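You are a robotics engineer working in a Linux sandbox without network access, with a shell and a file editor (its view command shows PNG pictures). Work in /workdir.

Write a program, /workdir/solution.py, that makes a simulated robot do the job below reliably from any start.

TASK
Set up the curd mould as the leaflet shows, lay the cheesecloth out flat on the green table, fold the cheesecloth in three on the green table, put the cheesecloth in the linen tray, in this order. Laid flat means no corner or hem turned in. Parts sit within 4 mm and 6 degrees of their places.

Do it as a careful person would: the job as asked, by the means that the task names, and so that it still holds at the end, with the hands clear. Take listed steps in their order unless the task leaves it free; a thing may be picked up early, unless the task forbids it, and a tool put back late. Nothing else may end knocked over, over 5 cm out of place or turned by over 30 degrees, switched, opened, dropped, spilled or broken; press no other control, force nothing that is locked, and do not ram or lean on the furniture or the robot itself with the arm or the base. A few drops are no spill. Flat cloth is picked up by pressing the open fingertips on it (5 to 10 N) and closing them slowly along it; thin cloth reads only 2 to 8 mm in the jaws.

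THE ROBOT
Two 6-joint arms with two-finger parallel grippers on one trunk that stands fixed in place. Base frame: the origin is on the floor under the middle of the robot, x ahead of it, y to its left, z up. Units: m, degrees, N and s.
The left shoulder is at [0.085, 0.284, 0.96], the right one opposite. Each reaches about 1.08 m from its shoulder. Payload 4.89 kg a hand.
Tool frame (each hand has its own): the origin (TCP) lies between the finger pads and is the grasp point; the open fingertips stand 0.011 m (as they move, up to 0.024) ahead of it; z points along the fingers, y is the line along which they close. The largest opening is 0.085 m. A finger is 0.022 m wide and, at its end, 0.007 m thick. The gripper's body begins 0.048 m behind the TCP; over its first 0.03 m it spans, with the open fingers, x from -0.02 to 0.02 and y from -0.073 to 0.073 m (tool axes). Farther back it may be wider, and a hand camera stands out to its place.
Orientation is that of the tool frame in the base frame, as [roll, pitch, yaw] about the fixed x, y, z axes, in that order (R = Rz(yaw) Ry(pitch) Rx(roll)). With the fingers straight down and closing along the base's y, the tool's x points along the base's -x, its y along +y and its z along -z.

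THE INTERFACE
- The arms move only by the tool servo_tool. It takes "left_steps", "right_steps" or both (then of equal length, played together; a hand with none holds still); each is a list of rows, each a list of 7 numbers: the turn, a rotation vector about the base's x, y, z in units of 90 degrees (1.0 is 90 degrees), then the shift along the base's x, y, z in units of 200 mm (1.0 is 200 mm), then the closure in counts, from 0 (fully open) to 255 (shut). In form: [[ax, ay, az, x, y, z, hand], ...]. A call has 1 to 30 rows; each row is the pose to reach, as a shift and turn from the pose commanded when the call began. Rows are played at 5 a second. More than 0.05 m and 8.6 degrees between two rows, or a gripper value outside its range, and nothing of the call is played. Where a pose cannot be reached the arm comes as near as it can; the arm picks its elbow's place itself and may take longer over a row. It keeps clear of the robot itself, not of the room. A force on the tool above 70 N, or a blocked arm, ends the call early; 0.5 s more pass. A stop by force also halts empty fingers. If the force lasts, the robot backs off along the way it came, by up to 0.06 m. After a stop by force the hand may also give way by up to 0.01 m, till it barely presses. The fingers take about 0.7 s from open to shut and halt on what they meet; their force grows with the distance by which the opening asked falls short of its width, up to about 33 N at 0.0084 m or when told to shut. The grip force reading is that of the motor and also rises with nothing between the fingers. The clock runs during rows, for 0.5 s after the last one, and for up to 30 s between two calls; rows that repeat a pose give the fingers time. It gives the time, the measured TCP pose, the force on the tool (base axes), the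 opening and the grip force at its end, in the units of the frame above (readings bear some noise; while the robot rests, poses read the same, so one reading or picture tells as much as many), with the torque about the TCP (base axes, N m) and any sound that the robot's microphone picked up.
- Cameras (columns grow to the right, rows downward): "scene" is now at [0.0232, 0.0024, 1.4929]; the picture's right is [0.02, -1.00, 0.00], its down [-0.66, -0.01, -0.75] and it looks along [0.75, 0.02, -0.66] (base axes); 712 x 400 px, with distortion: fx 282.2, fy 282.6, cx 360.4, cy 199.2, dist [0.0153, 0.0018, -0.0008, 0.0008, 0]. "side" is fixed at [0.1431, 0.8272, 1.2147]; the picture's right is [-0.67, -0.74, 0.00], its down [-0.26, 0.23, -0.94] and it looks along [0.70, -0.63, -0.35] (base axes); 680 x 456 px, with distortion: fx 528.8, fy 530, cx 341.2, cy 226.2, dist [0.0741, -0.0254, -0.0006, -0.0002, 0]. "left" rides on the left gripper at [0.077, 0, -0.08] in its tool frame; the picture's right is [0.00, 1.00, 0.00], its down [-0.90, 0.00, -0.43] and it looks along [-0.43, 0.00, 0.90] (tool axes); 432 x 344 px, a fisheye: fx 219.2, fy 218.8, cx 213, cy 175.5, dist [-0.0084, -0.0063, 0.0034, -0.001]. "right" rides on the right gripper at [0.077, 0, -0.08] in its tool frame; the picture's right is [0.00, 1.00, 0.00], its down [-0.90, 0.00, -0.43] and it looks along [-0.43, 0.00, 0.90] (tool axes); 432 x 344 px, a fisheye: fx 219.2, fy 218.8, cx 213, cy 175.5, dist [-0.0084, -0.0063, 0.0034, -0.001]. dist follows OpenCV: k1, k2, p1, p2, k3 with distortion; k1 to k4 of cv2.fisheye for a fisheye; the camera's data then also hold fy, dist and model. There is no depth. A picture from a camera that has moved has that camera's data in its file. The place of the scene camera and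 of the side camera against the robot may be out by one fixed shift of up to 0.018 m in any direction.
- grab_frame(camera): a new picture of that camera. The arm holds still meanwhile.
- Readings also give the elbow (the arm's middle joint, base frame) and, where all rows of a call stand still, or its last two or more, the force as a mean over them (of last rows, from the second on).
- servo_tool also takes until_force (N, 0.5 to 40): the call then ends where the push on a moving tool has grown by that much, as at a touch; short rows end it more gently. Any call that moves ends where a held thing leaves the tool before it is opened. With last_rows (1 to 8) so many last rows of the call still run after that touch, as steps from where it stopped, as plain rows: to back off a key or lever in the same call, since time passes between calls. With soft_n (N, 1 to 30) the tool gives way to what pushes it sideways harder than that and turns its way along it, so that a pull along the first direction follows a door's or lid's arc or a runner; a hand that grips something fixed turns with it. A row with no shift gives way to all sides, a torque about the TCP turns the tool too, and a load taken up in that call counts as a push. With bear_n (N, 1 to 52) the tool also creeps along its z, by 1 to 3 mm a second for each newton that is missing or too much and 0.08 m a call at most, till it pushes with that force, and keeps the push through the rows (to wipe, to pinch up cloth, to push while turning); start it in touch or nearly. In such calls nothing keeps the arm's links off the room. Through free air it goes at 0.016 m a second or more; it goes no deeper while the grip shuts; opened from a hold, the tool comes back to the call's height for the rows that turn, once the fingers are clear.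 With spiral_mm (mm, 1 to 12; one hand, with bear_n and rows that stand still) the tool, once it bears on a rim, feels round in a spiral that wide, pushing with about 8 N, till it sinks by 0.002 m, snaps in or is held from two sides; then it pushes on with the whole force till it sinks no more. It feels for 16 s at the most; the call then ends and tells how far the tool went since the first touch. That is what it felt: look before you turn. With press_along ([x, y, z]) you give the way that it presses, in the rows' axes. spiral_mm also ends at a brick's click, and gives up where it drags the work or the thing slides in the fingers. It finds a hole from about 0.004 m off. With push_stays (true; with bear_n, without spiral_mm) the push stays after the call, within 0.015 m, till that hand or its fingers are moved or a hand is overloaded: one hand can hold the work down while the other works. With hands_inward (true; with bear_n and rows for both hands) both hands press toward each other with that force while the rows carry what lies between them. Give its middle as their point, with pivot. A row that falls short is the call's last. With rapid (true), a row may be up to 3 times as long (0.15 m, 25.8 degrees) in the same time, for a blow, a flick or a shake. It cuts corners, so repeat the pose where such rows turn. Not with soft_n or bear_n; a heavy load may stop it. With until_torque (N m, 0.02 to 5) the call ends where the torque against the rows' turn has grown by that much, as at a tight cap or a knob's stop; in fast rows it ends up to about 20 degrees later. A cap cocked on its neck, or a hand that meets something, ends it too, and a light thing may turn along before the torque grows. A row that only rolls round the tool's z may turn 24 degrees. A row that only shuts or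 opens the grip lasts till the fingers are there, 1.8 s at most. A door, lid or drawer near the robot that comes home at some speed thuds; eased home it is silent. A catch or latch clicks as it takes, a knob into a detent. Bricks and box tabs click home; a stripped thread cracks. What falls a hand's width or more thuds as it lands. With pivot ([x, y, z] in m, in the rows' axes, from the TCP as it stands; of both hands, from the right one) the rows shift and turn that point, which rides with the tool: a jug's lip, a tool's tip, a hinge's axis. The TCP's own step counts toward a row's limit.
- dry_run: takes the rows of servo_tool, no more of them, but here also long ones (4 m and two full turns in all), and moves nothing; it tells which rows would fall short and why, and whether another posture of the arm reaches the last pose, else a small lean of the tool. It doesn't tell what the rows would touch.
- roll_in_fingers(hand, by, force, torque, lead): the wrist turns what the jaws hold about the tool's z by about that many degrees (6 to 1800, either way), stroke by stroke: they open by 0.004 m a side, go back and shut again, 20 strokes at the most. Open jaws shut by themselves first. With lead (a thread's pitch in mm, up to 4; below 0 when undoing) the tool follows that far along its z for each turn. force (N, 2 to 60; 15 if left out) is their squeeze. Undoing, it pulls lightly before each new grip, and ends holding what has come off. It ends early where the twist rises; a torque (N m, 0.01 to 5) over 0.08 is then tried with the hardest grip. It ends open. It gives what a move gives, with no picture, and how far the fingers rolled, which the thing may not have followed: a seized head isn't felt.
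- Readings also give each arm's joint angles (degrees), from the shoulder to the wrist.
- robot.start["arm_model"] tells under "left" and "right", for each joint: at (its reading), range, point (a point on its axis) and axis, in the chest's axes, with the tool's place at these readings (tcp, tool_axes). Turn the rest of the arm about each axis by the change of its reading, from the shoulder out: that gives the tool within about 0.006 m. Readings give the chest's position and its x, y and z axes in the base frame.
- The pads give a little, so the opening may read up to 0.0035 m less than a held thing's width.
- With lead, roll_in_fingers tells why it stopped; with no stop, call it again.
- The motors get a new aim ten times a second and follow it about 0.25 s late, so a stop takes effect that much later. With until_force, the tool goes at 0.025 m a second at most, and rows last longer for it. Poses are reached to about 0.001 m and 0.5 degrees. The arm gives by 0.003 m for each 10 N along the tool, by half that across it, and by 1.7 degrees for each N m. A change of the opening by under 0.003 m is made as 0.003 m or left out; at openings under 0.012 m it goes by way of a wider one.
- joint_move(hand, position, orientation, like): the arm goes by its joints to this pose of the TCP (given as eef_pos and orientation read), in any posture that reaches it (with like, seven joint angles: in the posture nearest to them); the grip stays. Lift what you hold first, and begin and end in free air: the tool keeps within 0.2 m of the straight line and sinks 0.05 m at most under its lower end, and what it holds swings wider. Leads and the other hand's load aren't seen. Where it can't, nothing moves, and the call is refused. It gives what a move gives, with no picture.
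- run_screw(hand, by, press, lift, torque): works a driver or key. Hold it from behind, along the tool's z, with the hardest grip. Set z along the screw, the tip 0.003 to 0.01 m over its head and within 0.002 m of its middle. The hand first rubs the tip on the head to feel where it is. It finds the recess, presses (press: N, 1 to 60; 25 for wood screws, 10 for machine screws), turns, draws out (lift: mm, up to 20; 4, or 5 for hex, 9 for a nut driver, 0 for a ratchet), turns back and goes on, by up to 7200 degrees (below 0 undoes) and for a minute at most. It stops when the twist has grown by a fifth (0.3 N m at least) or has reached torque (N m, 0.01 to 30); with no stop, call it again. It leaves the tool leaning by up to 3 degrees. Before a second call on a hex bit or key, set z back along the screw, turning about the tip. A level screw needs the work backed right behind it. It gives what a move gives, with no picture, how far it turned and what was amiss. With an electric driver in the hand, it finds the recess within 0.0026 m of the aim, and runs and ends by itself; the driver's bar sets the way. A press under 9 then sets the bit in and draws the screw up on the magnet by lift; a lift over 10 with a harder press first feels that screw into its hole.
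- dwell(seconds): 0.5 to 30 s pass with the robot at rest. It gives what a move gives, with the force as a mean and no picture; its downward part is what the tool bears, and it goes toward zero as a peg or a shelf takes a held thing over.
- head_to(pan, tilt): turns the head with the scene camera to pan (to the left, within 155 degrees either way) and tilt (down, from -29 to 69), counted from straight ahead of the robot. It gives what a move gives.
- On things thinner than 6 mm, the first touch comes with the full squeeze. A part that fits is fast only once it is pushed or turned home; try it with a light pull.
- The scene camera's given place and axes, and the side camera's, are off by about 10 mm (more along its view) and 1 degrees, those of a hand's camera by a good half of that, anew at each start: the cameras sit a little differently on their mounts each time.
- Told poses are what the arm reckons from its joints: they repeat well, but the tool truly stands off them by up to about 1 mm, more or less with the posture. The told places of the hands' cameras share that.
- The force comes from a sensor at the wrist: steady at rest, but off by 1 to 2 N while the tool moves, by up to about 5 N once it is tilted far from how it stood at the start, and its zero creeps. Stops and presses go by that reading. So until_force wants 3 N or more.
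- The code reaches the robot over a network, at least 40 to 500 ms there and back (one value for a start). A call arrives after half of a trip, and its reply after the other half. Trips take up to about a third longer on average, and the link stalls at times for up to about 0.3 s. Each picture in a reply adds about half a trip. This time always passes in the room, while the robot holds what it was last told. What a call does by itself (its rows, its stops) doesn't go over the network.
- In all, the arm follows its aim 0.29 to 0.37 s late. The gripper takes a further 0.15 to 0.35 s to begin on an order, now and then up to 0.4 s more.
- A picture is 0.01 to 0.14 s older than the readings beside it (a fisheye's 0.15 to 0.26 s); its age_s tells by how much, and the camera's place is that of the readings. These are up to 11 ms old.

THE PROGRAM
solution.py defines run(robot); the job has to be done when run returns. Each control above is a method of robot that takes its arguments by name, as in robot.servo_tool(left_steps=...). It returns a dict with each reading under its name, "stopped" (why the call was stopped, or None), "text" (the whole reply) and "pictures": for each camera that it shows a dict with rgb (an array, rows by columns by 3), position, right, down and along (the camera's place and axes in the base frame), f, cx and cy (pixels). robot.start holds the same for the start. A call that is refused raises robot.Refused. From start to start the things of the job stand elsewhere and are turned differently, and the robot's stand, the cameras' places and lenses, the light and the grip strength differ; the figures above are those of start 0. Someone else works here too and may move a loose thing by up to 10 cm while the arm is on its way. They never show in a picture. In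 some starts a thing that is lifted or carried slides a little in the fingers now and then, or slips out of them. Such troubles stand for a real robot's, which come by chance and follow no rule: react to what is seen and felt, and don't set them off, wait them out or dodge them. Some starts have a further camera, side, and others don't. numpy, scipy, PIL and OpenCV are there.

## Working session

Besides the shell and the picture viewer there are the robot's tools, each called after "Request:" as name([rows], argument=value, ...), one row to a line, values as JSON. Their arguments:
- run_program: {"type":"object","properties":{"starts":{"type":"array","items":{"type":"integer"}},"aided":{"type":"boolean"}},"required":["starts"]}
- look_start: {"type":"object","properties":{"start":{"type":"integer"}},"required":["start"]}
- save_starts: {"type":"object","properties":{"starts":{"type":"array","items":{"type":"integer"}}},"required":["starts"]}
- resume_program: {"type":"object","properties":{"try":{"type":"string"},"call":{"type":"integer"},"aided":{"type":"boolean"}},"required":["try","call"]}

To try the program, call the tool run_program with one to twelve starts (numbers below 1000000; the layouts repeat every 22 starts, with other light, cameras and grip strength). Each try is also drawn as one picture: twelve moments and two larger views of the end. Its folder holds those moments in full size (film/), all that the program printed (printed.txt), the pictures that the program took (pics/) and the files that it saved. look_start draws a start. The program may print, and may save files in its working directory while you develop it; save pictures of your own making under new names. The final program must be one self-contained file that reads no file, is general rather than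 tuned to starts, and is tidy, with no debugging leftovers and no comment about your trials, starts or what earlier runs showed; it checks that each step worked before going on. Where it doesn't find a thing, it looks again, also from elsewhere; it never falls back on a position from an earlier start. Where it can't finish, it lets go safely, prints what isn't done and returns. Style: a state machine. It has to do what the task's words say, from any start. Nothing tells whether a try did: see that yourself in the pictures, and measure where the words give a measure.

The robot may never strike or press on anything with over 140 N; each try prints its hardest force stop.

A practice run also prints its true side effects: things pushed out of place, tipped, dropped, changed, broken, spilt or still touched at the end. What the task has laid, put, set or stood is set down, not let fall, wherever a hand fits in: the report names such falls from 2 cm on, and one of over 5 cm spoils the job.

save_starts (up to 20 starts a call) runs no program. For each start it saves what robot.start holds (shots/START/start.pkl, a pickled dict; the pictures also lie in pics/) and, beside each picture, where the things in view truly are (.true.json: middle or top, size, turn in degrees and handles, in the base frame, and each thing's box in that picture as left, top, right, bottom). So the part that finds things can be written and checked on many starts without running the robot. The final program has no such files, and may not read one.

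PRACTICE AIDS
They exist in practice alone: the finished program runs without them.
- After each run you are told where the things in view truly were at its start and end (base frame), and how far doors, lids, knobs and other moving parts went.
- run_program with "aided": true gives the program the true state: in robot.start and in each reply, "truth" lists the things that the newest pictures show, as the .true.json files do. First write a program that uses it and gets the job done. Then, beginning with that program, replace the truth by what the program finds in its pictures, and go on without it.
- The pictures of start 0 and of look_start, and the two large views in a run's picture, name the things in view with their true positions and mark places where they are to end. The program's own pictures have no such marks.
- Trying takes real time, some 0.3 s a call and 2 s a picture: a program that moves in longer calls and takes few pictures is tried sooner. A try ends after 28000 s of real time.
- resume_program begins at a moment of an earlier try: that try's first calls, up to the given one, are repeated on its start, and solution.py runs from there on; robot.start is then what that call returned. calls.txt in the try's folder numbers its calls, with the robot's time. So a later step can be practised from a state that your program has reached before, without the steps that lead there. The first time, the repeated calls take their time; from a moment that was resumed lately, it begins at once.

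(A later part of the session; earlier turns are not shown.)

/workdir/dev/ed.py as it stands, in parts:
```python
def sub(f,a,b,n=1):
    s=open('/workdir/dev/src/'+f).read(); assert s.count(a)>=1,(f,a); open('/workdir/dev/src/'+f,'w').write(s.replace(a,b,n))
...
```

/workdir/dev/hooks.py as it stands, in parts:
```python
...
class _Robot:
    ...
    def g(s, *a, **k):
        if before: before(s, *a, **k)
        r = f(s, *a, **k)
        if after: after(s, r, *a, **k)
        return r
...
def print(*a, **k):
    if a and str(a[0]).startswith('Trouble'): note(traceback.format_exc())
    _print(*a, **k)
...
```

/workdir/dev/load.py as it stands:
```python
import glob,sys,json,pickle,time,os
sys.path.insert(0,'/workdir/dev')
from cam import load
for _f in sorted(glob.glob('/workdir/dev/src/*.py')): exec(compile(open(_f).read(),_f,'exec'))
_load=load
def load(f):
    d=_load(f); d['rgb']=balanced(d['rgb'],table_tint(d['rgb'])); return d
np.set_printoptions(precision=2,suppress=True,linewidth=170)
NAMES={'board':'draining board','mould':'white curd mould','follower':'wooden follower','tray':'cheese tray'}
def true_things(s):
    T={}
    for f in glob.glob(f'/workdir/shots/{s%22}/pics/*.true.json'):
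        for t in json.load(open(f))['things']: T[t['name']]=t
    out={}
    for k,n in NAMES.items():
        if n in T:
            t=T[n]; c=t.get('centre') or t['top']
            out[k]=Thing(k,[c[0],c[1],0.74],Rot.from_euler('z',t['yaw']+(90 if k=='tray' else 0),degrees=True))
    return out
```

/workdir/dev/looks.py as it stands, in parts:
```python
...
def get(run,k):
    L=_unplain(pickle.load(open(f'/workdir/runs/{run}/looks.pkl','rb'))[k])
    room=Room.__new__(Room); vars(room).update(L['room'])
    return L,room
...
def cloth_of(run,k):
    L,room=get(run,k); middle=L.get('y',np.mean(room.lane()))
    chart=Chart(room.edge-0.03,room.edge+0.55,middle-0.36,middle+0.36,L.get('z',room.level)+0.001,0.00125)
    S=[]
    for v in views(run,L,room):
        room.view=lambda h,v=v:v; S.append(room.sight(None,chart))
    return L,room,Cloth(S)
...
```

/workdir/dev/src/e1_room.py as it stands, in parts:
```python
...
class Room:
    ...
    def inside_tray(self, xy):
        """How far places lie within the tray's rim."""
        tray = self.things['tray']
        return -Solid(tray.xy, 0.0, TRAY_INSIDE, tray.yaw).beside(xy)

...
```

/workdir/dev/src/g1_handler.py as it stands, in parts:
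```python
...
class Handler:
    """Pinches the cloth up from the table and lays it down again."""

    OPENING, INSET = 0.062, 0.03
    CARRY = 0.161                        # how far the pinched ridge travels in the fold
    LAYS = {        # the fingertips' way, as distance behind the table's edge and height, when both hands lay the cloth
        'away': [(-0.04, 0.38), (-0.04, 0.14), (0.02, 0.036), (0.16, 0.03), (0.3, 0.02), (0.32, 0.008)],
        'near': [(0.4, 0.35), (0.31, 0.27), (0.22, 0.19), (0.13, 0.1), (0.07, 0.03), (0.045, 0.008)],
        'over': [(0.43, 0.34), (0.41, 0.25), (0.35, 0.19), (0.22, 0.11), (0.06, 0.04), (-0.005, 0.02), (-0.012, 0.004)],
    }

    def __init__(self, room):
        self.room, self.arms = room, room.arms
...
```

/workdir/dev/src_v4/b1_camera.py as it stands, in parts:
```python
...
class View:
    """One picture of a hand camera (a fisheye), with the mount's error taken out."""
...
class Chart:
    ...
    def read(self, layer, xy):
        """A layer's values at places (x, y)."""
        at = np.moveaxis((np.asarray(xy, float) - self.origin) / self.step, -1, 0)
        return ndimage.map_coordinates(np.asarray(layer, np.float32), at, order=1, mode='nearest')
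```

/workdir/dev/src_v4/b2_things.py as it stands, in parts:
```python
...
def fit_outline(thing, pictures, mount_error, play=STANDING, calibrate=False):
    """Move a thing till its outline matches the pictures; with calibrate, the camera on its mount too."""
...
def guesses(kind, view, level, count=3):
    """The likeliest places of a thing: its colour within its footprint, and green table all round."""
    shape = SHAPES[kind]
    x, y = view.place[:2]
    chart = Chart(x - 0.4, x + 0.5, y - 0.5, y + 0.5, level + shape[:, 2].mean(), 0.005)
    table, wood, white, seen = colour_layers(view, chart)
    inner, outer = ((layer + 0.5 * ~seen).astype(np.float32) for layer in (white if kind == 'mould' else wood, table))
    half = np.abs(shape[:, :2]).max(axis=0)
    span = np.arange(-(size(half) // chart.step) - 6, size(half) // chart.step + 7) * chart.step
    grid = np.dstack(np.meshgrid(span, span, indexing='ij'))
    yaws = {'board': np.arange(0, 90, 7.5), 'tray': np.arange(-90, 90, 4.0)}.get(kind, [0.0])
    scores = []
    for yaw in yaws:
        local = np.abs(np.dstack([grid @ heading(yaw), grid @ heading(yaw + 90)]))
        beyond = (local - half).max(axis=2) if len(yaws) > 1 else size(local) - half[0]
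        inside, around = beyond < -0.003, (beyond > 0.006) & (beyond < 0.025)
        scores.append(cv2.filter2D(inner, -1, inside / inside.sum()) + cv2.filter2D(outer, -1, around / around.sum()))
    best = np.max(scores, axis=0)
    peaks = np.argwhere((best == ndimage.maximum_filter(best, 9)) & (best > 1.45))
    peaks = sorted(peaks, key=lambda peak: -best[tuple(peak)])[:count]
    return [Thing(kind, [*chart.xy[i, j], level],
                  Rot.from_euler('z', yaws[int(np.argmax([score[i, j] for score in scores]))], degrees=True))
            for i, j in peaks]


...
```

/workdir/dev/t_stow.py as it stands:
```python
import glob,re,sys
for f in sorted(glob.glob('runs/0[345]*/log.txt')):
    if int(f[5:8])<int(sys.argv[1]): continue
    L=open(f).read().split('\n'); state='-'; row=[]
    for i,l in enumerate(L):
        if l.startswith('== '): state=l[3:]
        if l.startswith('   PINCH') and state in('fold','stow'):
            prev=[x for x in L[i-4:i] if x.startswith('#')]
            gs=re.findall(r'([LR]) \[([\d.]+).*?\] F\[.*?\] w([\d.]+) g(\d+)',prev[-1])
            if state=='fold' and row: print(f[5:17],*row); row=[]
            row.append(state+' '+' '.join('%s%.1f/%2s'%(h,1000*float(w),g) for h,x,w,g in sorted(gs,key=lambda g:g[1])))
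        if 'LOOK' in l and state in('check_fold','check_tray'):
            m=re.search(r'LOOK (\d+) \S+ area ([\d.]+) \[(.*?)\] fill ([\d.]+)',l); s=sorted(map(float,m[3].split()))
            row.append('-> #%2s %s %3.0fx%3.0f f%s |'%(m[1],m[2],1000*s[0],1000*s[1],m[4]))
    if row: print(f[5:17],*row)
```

```bash
cd /workdir; cp solution.py dev/sol_054.py; grep -v "^  File\|^    \|^Traceback" runs/054_start334/log.txt | cut -c1-190 | sed -n 14,150p
```

```text
#17 t=33 r=51 n3  L [0.7996, 0.3, 1.0736] F[-0.8, -1.2, 0.4] w0.0852 g0 
#19 t=37 r=56 n14  L [0.8244, 0.2996, 0.8846] F[-1.2, -0.8, 0.3] w0.0852 g0 
#21 t=40 r=62 n14  L [0.8469, 0.3249, 0.8835] F[-0.9, -0.8, -0.3] w0.0852 g0 
#23 t=44 r=68 n14  L [0.8238, 0.3497, 0.8841] F[-0.5, -1.4, 0.4] w0.0852 g0 
   calib board [0.827 0.323 0.74 ] seen 1.00 [-0.225 -0.401  0.01 ] [ 2.144  7.799 -3.896] 0.7403001804854455
   table 0.5800000000000002 0.7218432294502077 (np.float64(-0.193475590161167), np.float64(0.23104053335842134)) [array([0.967, 0.266])]
#25 t=48 r=75 n14  L [0.7996, 0.3004, 1.0745] F[-0.8, -1.3, -0.8] w0.0852 g0 
#27 t=51 r=81 n9  L [0.7792, 0.5366, 0.8938] F[-0.6, -1.3, -0.1] w0.0852 g0 
   found 035_left.png follower [0.744 0.537 0.74 ] seen 1.00
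== check_mould
#29 t=54 r=85 n8  L [0.8662, 0.3222, 0.9237] F[-1.0, -0.7, -0.2] w0.0852 g0 
   refit 038_left.png board [0.827 0.323 0.74 ] seen 1.00
   refit 038_left.png mould [0.813 0.322 0.758] seen 0.31
#31 t=56 r=90 n6  L [0.8002, 0.3009, 1.0745] F[-1.6, -0.8, -1.1] w0.0852 g0 
#33 t=59 r=95 n9  L [0.9266, 0.5041, 0.8936] F[-1.1, -0.9, -0.7] w0.0852 g0 
   found 043_left.png mould [0.891 0.503 0.74 ] seen 1.00
== fit_part
#35 t=61 r=99 n5  L [0.8906, 0.4584, 0.8449] F[-0.5, -0.5, 0.0] w0.0852 g0 
   refit 045_left.png mould [0.891 0.503 0.74 ] seen 0.90
#37 t=63 r=103 n2  L [0.8919, 0.4594, 0.8446] F[-0.5, -0.5, -0.6] w0.0343 g0 
#38 t=65 r=105 n8 until_force L [0.8916, 0.4585, 0.8049] F[-1.0, -0.7, -0.3] w0.0343 g0 
#39 t=67 r=109 n5  L [0.8914, 0.4596, 0.8053] F[-0.5, -1.2, -0.5] w0.0055 g31 
#40 t=68 r=111 n2  L [0.8912, 0.4584, 0.8166] F[-0.4, -0.5, -3.1] w0.0055 g31 
#41 t=71 r=115 n12  L [0.8505, 0.3454, 0.8418] F[-0.7, -0.8, -0.8] w0.0000 g25 stopped in row 10 (left hand): the held thing left the tool; the commanded pose is now the measured one
<run_path>.Slipped: stopped in row 10 (left hand): the held thing left the tool; the commanded pose is now the measured one

== recover
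== set_down
#42 t=74 r=120 n9  L [0.85, 0.3371, 0.9011] F[-0.5, -0.2, -1.4] w0.0307 g0 
#43 t=77 r=124 n11  L [0.56, 0.4, 1.0443] F[-0.4, -1.0, -0.1] w0.0852 g0 R [0.5596, -0.4003, 1.0444] F[0.0, 0.2, -0.5] w0.0852 g0 
== check_mould
#44 t=80 r=128 n10  L [0.867, 0.3232, 0.9239] F[-1.5, -0.2, -0.2] w0.0852 g0 
   refit 057_left.png board [0.827 0.323 0.74 ] seen 1.00
   refit 057_left.png mould [0.812 0.322 0.758] seen 0.33
#46 t=82 r=132 n7  L [0.9264, 0.503, 0.8944] F[-1.3, -1.8, 0.0] w0.0852 g0 
#48 t=84 r=137 n4  L [0.9142, 0.4564, 0.8936] F[-0.8, -0.3, -1.1] w0.0852 g0 
   found 062_left.png mould [0.879 0.457 0.74 ] seen 1.00
== fit_part
#50 t=86 r=140 n5  L [0.8781, 0.4133, 0.8452] F[-1.0, 0.0, -0.7] w0.0852 g0 
   refit 064_left.png mould [0.878 0.456 0.74 ] seen 0.90
#52 t=88 r=144 n2  L [0.8783, 0.4132, 0.8442] F[-0.6, -1.5, 0.0] w0.0343 g0 
#53 t=90 r=147 n8 until_force L [0.879, 0.4131, 0.8047] F[-0.6, -0.6, -0.5] w0.0343 g0 
#54 t=93 r=151 n5  L [0.8779, 0.4124, 0.8051] F[-1.2, -0.7, -0.8] w0.0060 g32 
#55 t=94 r=153 n2  L [0.8788, 0.4128, 0.8166] F[-0.3, -1.0, -2.8] w0.0060 g32 
#56 t=96 r=158 n9  L [0.8269, 0.2788, 0.8417] F[-0.7, -0.6, -3.4] w0.0060 g32 
   refit 072_left.png mould [0.826 0.322 0.778] seen 0.95
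   refit 072_left.png board [0.827 0.322 0.74 ] seen 0.70
#58 t=98 r=162 n1  L [0.8282, 0.2792, 0.8358] F[-1.3, -0.9, -3.3] w0.0060 g32 
#59 t=99 r=165 n8 until_force L [0.8279, 0.2797, 0.8237] F[-0.5, -0.5, -1.8] w0.0060 g32 stopped in row 7 (left hand): the force on the tool changed by as much as was asked; the commanded po
#60 t=102 r=170 n8  L [0.828, 0.2719, 0.883] F[-0.1, 0.2, -0.8] w0.0312 g0 
== check_mould
#61 t=104 r=172 n4  L [0.8669, 0.3234, 0.9242] F[-0.9, -1.1, 0.2] w0.0847 g0 
   refit 078_left.png board [0.827 0.323 0.74 ] seen 0.76
   refit 078_left.png mould [0.828 0.324 0.758] seen 1.00
#63 t=107 r=176 n8  L [0.779, 0.5364, 0.8938] F[-0.6, -1.1, 0.2] w0.0847 g0 
   found 081_left.png follower [0.744 0.537 0.74 ] seen 1.00
== fit_part
#65 t=108 r=180 n4  L [0.743, 0.5365, 0.8221] F[-1.2, -0.8, 0.2] w0.0847 g0 
   refit 083_left.png follower [0.744 0.537 0.74 ] seen 1.00
#67 t=110 r=183 n2  L [0.7443, 0.5372, 0.8222] F[-1.0, -0.8, 0.2] w0.0547 g0 
#68 t=112 r=185 n9 until_force L [0.7444, 0.5372, 0.7822] F[-0.6, -0.5, 0.2] w0.0547 g0 
#69 t=114 r=188 n5  L [0.7435, 0.5362, 0.7827] F[-1.4, -0.5, 2.4] w0.0257 g33 
#70 t=115 r=191 n2  L [0.7436, 0.537, 0.7931] F[-0.8, -0.9, -1.0] w0.0257 g33 
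#71 t=119 r=197 n17  L [0.8279, 0.325, 0.871] F[-3.6, 5.2, 4.3] w0.0257 g33 
   refit 091_left.png mould [0.819 0.311 0.758] seen 0.00
#73 t=124 r=207 n18  L [0.742, 0.5387, 0.7957] F[0.4, -4.9, 9.2] w0.0257 g33 
#74 t=125 r=209 n8 until_force L [0.742, 0.5392, 0.7957] F[-0.4, -1.4, 1.6] w0.0257 g33 stopped in row 3 (left hand): the force on the tool changed by as much as was asked; the commanded pos
#75 t=128 r=213 n8  L [0.7406, 0.5398, 0.8551] F[-1.1, -0.5, -0.9] w0.0475 g0 
== check_mould
#76 t=130 r=216 n8  L [0.867, 0.3226, 0.9241] F[-1.3, -1.2, 0.0] w0.0852 g0 
   refit 097_left.png board [0.827 0.323 0.74 ] seen 0.00
#78 t=132 r=219 n3  L [0.8616, 0.3234, 0.8945] F[-0.4, -0.4, 0.1] w0.0852 g0 
#80 t=134 r=223 n7  L [0.8004, 0.3002, 1.0735] F[-0.5, -1.1, -0.8] w0.0852 g0 
#82 t=136 r=227 n6  L [0.7201, 0.4194, 1.0741] F[-0.9, -1.0, -0.3] w0.0852 g0 
#84 t=139 r=232 n10  L [0.7592, 0.1004, 1.0743] F[-1.4, -0.6, -0.5] w0.0852 g0 
#86 t=142 r=236 n10  L [0.8603, 0.4002, 1.0737] F[-0.6, -0.3, -0.4] w0.0852 g0 
<run_path>.Missing: the board

== recover
== set_down
#88 t=144 r=241 n8  L [0.8607, 0.4, 1.1342] F[-0.5, -1.3, -0.2] w0.0852 g0 
#89 t=148 r=245 n11  L [0.5597, 0.4002, 1.0432] F[-0.1, -0.1, -0.1] w0.0852 g0 R [0.5598, -0.4002, 1.0442] F[0.2, 0.0, -0.3] w0.0852 g0 
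== check_mould
#90 t=150 r=249 n10  L [0.8671, 0.3221, 0.9243] F[-1.1, -0.3, 0.0] w0.0852 g0 
   refit 113_left.png board [0.827 0.323 0.74 ] seen 0.00
#92 t=152 r=251 n3  L [0.8619, 0.3234, 0.8941] F[-0.9, -0.3, 0.4] w0.0852 g0 
#94 t=154 r=255 n7  L [0.7999, 0.2999, 1.0743] F[-0.8, -0.7, -0.7] w0.0852 g0 
#96 t=156 r=260 n6  L [0.7198, 0.4197, 1.0733] F[-0.3, -1.3, 0.0] w0.0852 g0 
#98 t=159 r=264 n10  L [0.7599, 0.1006, 1.0739] F[-0.5, -0.4, -0.4] w0.0852 g0 
#100 t=162 r=269 n10  L [0.8601, 0.4001, 1.0745] F[-0.7, -1.3, 0.3] w0.0852 g0 
<run_path>.Missing: the board

== recover
== set_down
#102 t=165 r=273 n9  L [0.8605, 0.3999, 1.1343] F[-1.7, -0.3, -0.4] w0.0852 g0 
#103 t=168 r=278 n11  L [0.5599, 0.4004, 1.0439] F[-1.0, -1.0, -0.4] w0.0852 g0 R [0.5601, -0.3998, 1.044] F[0.0, 0.0, -0.4] w0.0852 g0 
== check_mould
#104 t=171 r=281 n10  L [0.8664, 0.3226, 0.9244] F[-0.3, -1.3, -0.2] w0.0852 g0 
   refit 129_left.png board [0.827 0.323 0.74 ] seen 0.00
#106 t=172 r=283 n3  L [0.8619, 0.3231, 0.894] F[-1.4, -0.8, 0.6] w0.0852 g0 
#108 t=174 r=287 n7  L [0.8001, 0.2997, 1.0736] F[-0.9, -0.9, 0.1] w0.0852 g0 
#110 t=177 r=292 n6  L [0.7202, 0.4201, 1.0741] F[-0.3, -0.7, 0.0] w0.0852 g0 
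#112 t=180 r=296 n10  L [0.7598, 0.1003, 1.0743] F[-0.6, -0.4, -0.1] w0.0852 g0 
#114 t=182 r=301 n10  L [0.8604, 0.4001, 1.0739] F[-0.9, -1.5, -0.7] w0.0852 g0 
<run_path>.Missing: the board

== recover
== set_down
#116 t=185 r=305 n8  L [0.8602, 0.3997, 1.1336] F[-0.9, 0.3, -0.9] w0.0852 g0 
#117 t=188 r=310 n11  L [0.5602, 0.3996, 1.0439] F[-0.9, -0.6, -0.4] w0.0852 g0 R [0.5601, -0.3998, 1.044] F[-0.1, 0.0, 0.1] w0.0852 g0 
== check_mould
#118 t=191 r=313 n10  L [0.8662, 0.3234, 0.924] F[-0.6, -1.0, 0.3] w0.0852 g0 
   refit 145_left.png board [0.827 0.323 0.74 ] seen 0.00
#120 t=192 r=316 n3  L [0.8621, 0.3231, 0.894] F[-1.2, -1.2, 0.2] w0.0852 g0 
#122 t=194 r=320 n7  L [0.8001, 0.2998, 1.0745] F[-1.1, -1.1, 0.2] w0.0852 g0 
#124 t=197 r=324 n6  L [0.7204, 0.4204, 1.0738] F[-0.7, -0.7, -0.4] w0.0852 g0 
#126 t=200 r=330 n10  L [0.7596, 0.0992, 1.0735] F[-0.7, -0.8, -0.9] w0.0852 g0 
#128 t=202 r=335 n10  L [0.8602, 0.4011, 1.0742] F[-0.9, -1.3, 0.5] w0.0852 g0 
<run_path>.Missing: the board

== recover
== set_down
#130 t=205 r=339 n8  L [0.8609, 0.4005, 1.1349] F[-1.5, 0.1, 0.0] w0.0852 g0 
#131 t=208 r=343 n11  L [0.5596, 0.3999, 1.0434] F[-0.8, -0.9, -0.3] w0.0852 g0 R [0.5599, -0.4003, 1.0437] F[0.1, 0.0, 0.1] w0.0852 g0 
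== check_mould
#132 t=211 r=346 n10  L [0.867, 0.3226, 0.924] F[-0.5, -1.0, -0.1] w0.0852 g0 
   refit 161_left.png board [0.827 0.323 0.74 ] seen 0.00
#134 t=212 r=349 n3  L [0.8617, 0.3235, 0.894] F[-1.0, -0.4, 0.2] w0.0852 g0 
#136 t=215 r=354 n7  L [0.7997, 0.3001, 1.0737] F[-0.5, -0.4, 0.2] w0.0852 g0 
#138 t=217 r=358 n6  L [0.7205, 0.4197, 1.0743] F[0.4, -1.1, 0.3] w0.0852 g0 
#140 t=220 r=362 n10  L [0.7598, 0.0996, 1.0734] F[-0.6, -0.5, 0.0] w0.0852 g0 
#142 t=223 r=368 n10  L [0.8595, 0.4006, 1.0749] F[-0.5, -1.2, -0.1] w0.0852 g0 
<run_path>.Missing: the board

== recover
== set_down
#144 t=225 r=372 n8  L [0.8605, 0.4005, 1.135] F[-1.4, -0.7, -0.2] w0.0852 g0 
```

```bash
cd /workdir; python dev/t_stow.py 54; python - <<'E'
import glob,re
for f in sorted(glob.glob('runs/054*/log.txt')):
    L=open(f).read().split('\n'); st=''
    for i,l in enumerate(L):
        if l.startswith('== '): st=l[3:]
        if ' n12 bear_n' in l and any(float(w)>0.0105 for w in re.findall(r'w(0\.\d+)',l)):
            out=[]
            for x in L[i:i+7]:
                if not x.startswith('#'): break
                out.append(' '.join('%s%.1f/%s'%(h,1000*float(w),g) for h,w,g in re.findall(r'([LR]) \[.*?\] F\[.*?\] w([\d.]+) g(\d+)',x))+('!' if 'left the' in x else ''))
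            print(f[9:17],st,' | '.join(out))
E
python dev/looks.py 054_start332:11,12,13,14,20,21 054_start335:4,5 054_start336:22,23 054_start343:9,10 054_start337:7,8 054_start337:24 380 5
```

```text
054_start333 fold L2.4/32 R2.0/33 -> #28 0.32 102x327 f0.96 | stow L3.6/36 R3.6/13 -> #29 0.32 106x326 f0.91 |
054_start335 fold L2.7/12 R2.4/14 -> # 5 0.30 103x337 f0.86 |
054_start335 fold L2.4/13 R2.1/23 -> #12 0.34 111x323 f0.95 | stow L3.3/36 R3.6/11 -> #13 0.32 112x322 f0.89 |
054_start336 fold L2.0/33 R2.4/41 -> #22 0.33 126x331 f0.80 |
054_start337 fold L1.9/29 R1.9/24 -> # 7 0.35 116x326 f0.92 | stow L13.2/28 R3.6/31 -> # 8 0.37 137x329 f0.82 |
054_start337 fold L1.9/31 R1.9/30 -> #24 0.33 114x332 f0.86 | stow L4.0/ 5 R4.3/31 -> #25 0.33 109x342 f0.90 |
054_start338 fold R2.1/23 L2.1/23 -> #21 0.35 117x331 f0.89 | stow L5.3/15 R3.7/22 -> #22 0.33 118x330 f0.85 |
054_start339 fold L1.9/16 R1.9/20 -> # 9 0.32 114x322 f0.88 | stow L3.7/20 R3.1/ 3 -> #10 0.31 105x324 f0.91 |
054_start340 fold L1.9/42 R1.9/42 -> # 8 0.34 109x328 f0.95 | stow L3.5/42 R3.2/42 -> # 9 0.31 118x318 f0.84 |
054_start341 fold R1.9/19 L1.9/21 -> # 7 0.35 114x324 f0.96 | stow L3.6/ 8 R3.6/22 -> # 8 0.33 115x324 f0.88 |
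054_start342 fold L2.0/34 R2.0/29 -> # 6 0.34 113x327 f0.93 | stow L3.6/33 R3.2/29 -> # 7 0.32 109x326 f0.90 |
054_start343 fold L2.4/34 R1.9/34 -> # 9 0.32 106x325 f0.93 | stow L3.1/34 R3.1/33 -> #10 0.31 107x331 f0.88 |
054_start343 fold L1.9/28 R2.4/32 -> #20 0.35 122x332 f0.87 | stow L4.3/34 R2.9/34 -> #21 0.33 114x332 f0.86 |
start332 spread L11.2/34 R2.0/36 | L11.2/36 | L1.6/36 | L1.6/36 R2.0/36
start333 spread L2.4/36 R11.6/34 | R12.0/32 | R10.4/32 | L2.4/36 R10.4/32
start333 spread L2.0/36 R12.4/36 | R12.0/35 | R11.6/32 | L2.0/36 R11.6/31
start335 spread L4.8/6 R12.0/33 | R12.9/32 | R12.3/33 | L2.4/36 R12.3/32
start335 spread L12.3/36 R2.7/35 | L12.9/34 | L2.1/24 | L2.1/23 R2.4/36
start336 trail L12.3/41 | L2.9/41 | L2.9/41
start336 spread L2.9/14 R13.6/40 | R11.2/41 | R7.7/5 | L2.9/14 R2.9/35
start336 slide L40.5/0 R40.0/1 | L40.0/0 R40.0/0
start336 spread L2.4/10 R10.8/39 | R9.9/37 | L2.4/10 R9.9/36
start337 stow L12.4/31 R4.8/14 | L13.7/28 | L13.7/28 | L13.2/28 R3.6/31
start337 spread L2.4/5 R13.2/30 | R13.9/29 | R13.2/29 | L2.4/6 R2.9/32
start337 slide L40.0/0 R40.0/0 | L40.0/0 R39.6/0
start337 spread L1.9/6 R12.4/27 | R12.4/30 | R11.5/31 | L1.9/5 R11.5/30
start338 spread L2.3/19 R13.1/21 | R2.1/23 | L2.3/20 R2.1/22
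start338 slide L39.6/0 R40.0/0 | L39.6/0 R39.6/0
start339 fold L1.9/16 R12.1/17 | R1.9/19 | L1.9/16 R1.9/20
start341 stow L4.0/8 R14.4/22 | R14.9/21 | R13.7/18 | L3.6/8 R3.6/22
start342 stow L3.6/34 R13.7/28 | R3.2/28 | L3.6/33 R3.2/29
start343 stow L3.1/34 R13.7/34 | R3.1/33 | L3.1/34 R3.1/33
```

View /workdir/v/a.png

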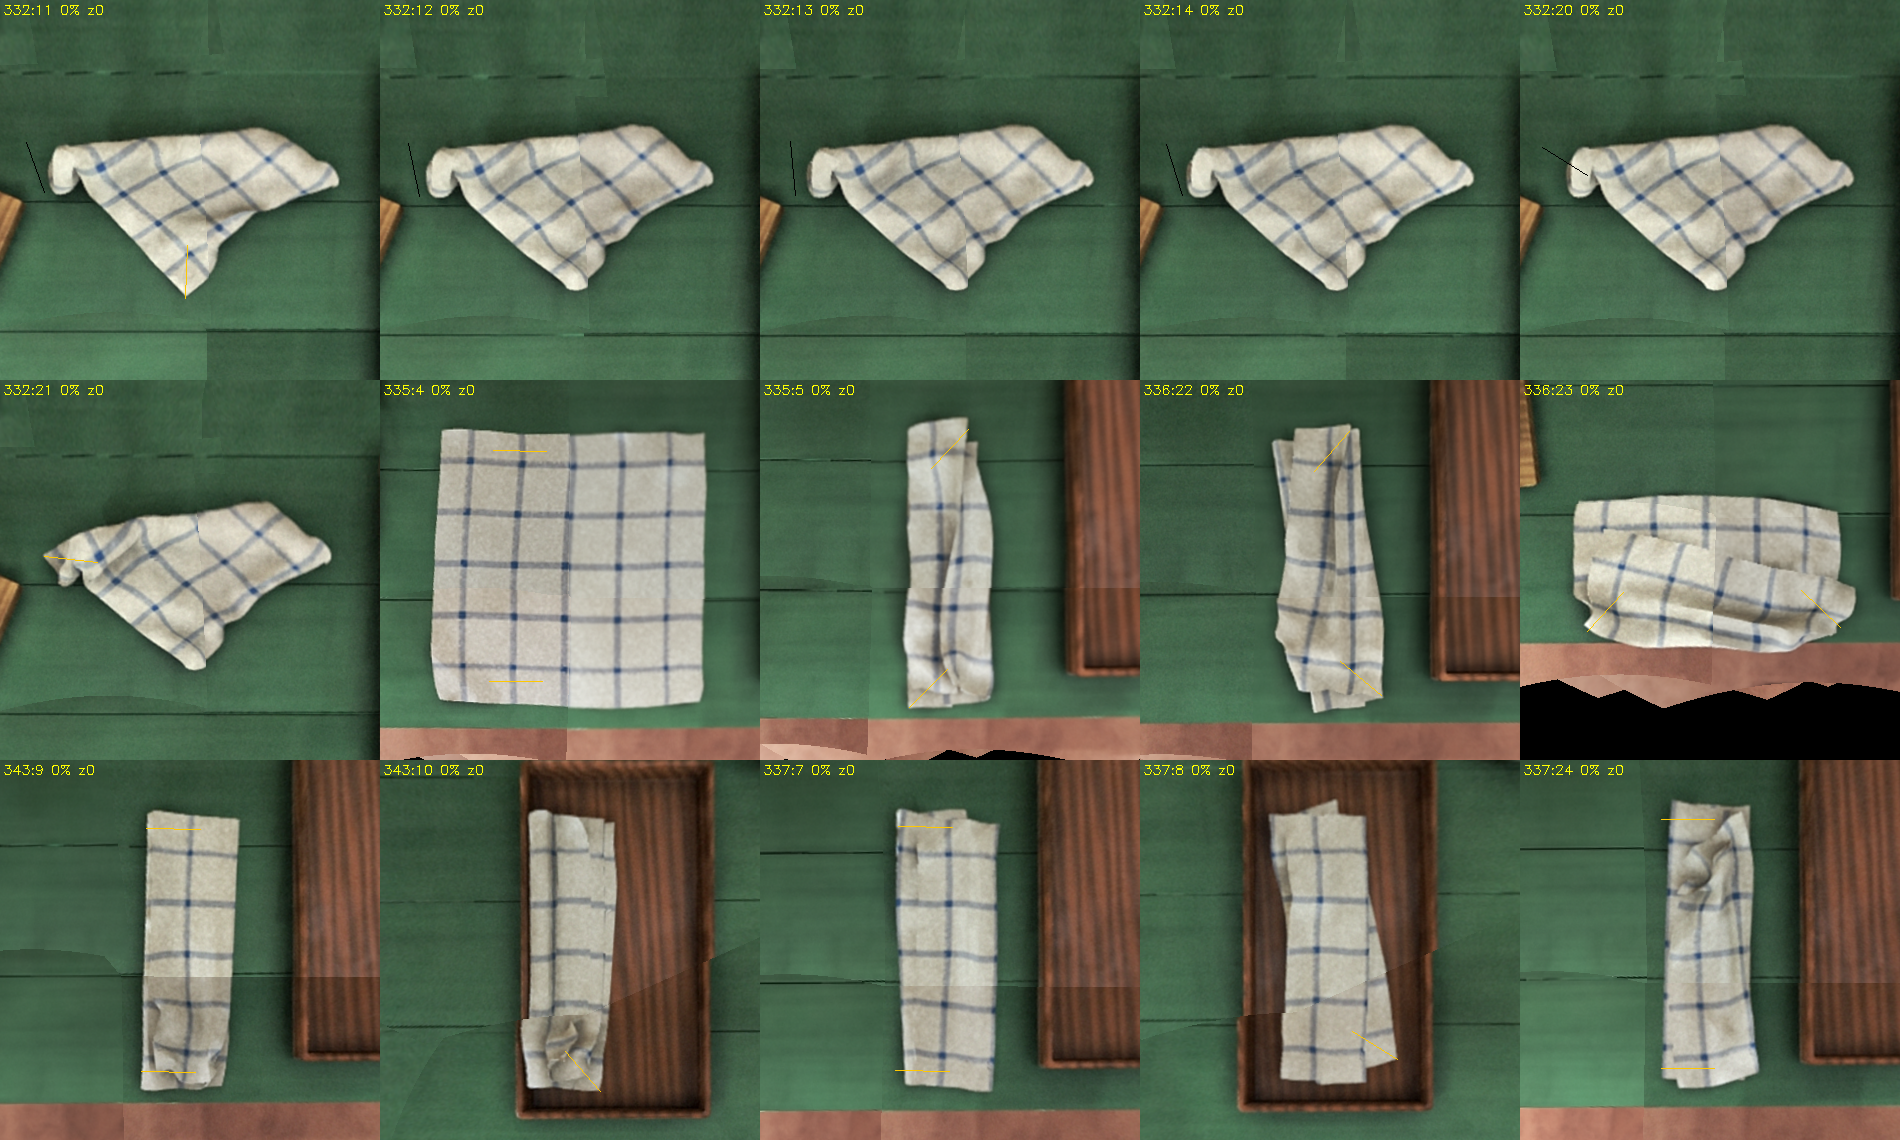

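```bash
cd /workdir; python - <<'E'
exec(open('/workdir/dev/ed.py').read())
sub('b2_things.py','''    inner, outer = ((layer + 0.5 * ~seen).astype(np.float32) for layer in (white if kind == 'mould' else wood, table))
''','''    own = {'mould': white, 'board': wood + 0.7 * white}.get(kind, wood)          # the mould may stand on the board
    inner, outer = ((layer + 0.5 * ~seen).astype(np.float32) for layer in (own, table))
''')
sub('g1_handler.py',"CARRY = 0.161 ","CARRY = 0.158 ")
E
python dev/build.py final; cat dev/load.py; cat > dev/t_board.py <<'E'
exec(open('/workdir/dev/load.py').read())
mount=np.r_[np.radians([-0.225,-0.401,0.01]),np.array([2.144,7.799,-3.896])/1000]
fs=sorted(glob.glob('/workdir/runs/054_start334/pics/*_left.png')); fs=[f for f in fs if 97<=int(os.path.basename(f)[:3])<=110]
for f in fs:
    p=load(f); p['shut']=False
    G=guesses('board',View(p,mount),0.7403)
    F=[fit_outline(g,[p],mount)[0] for g in G]
    print(os.path.basename(f),np.round(p['position'],2),[(np.round(g.xy,3).tolist(),np.round(t.xy,4).tolist(),round(t.yaw%90),round(t.seen,2)) for g,t in zip(G,F)])
cv2.imwrite('/workdir/v/a.png',np.vstack([np.hstack([cv2.imread(f) for f in fs[i:i+3]]) for i in (0,3)]))
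E
python dev/t_board.py; python - <<'E'
import sys
sys.argv=['x']; __name__='lib'
exec(open('/workdir/dev/looks.py').read())
for r,k in (('054_start343',10),('054_start343',21),('054_start342',7),('054_start339',10),('052_start327',8),('052_start320',7),('052_start331',17),('052_start325',37),('052_start325',9)):
    L,room,c=cloth_of(r,k); d=room.inside_tray(c.points); print(r,k,np.round(1000*np.percentile(d,[0,1,3]),1))
E
```

```text
import glob,sys,json,pickle,time,os
sys.path.insert(0,'/workdir/dev')
from cam import load
for _f in sorted(glob.glob('/workdir/dev/src/*.py')): exec(compile(open(_f).read(),_f,'exec'))
_load=load
def load(f):
    d=_load(f); d['rgb']=balanced(d['rgb'],table_tint(d['rgb'])); return d
np.set_printoptions(precision=2,suppress=True,linewidth=170)
NAMES={'board':'draining board','mould':'white curd mould','follower':'wooden follower','tray':'cheese tray'}
def true_things(s):
    T={}
    for f in glob.glob(f'/workdir/shots/{s%22}/pics/*.true.json'):
        for t in json.load(open(f))['things']: T[t['name']]=t
    out={}
    for k,n in NAMES.items():
        if n in T:
            t=T[n]; c=t.get('centre') or t['top']
            out[k]=Thing(k,[c[0],c[1],0.74],Rot.from_euler('z',t['yaw']+(90 if k=='tray' else 0),degrees=True))
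    return out
097_left.png [0.79 0.32 1.  ] [([0.85, 0.269], [0.8464, 0.2726], 56, np.float64(0.74))]
099_left.png [0.78 0.32 0.97] [([0.848, 0.27], [0.8461, 0.2727], 56, np.float64(0.7))]
101_left.png [0.72 0.3  1.15] [([0.848, 0.272], [0.846, 0.2723], 56, np.float64(0.78))]
104_left.png [0.64 0.42 1.15] [([0.842, 0.272], [0.8491, 0.2708], 56, np.float64(0.84)), ([0.517, 0.157], [0.5101, 0.1349], 0, np.float64(0.47))]
106_left.png [0.68 0.1  1.15] [([0.847, 0.272], [0.8488, 0.2767], 56, np.float64(0.74)), ([0.687, -0.258], [0.6872, -0.2617], 89, np.float64(0.45)), ([0.862, 0.007], [0.8616, 0.0072], 68, np.float64(0.0))]
108_left.png [0.78 0.4  1.15] [([0.848, 0.272], [0.847, 0.2732], 56, np.float64(0.75))]
054_start343 10 [-12.1  -3.5  -1.4]
054_start343 21 [-3.6  1.5  6.2]
054_start342 7 [-1.7  0.8  3.4]
054_start339 10 [2.7 4.8 6.9]
052_start327 8 [-4.4 -1.9 -0.3]
052_start320 7 [-0.1  3.7  7.1]
052_start331 17 [2.  5.8 9.5]
052_start325 37 [-36.6 -30.4 -24.1]
052_start325 9 [-4.3  3.2 10.8]
```

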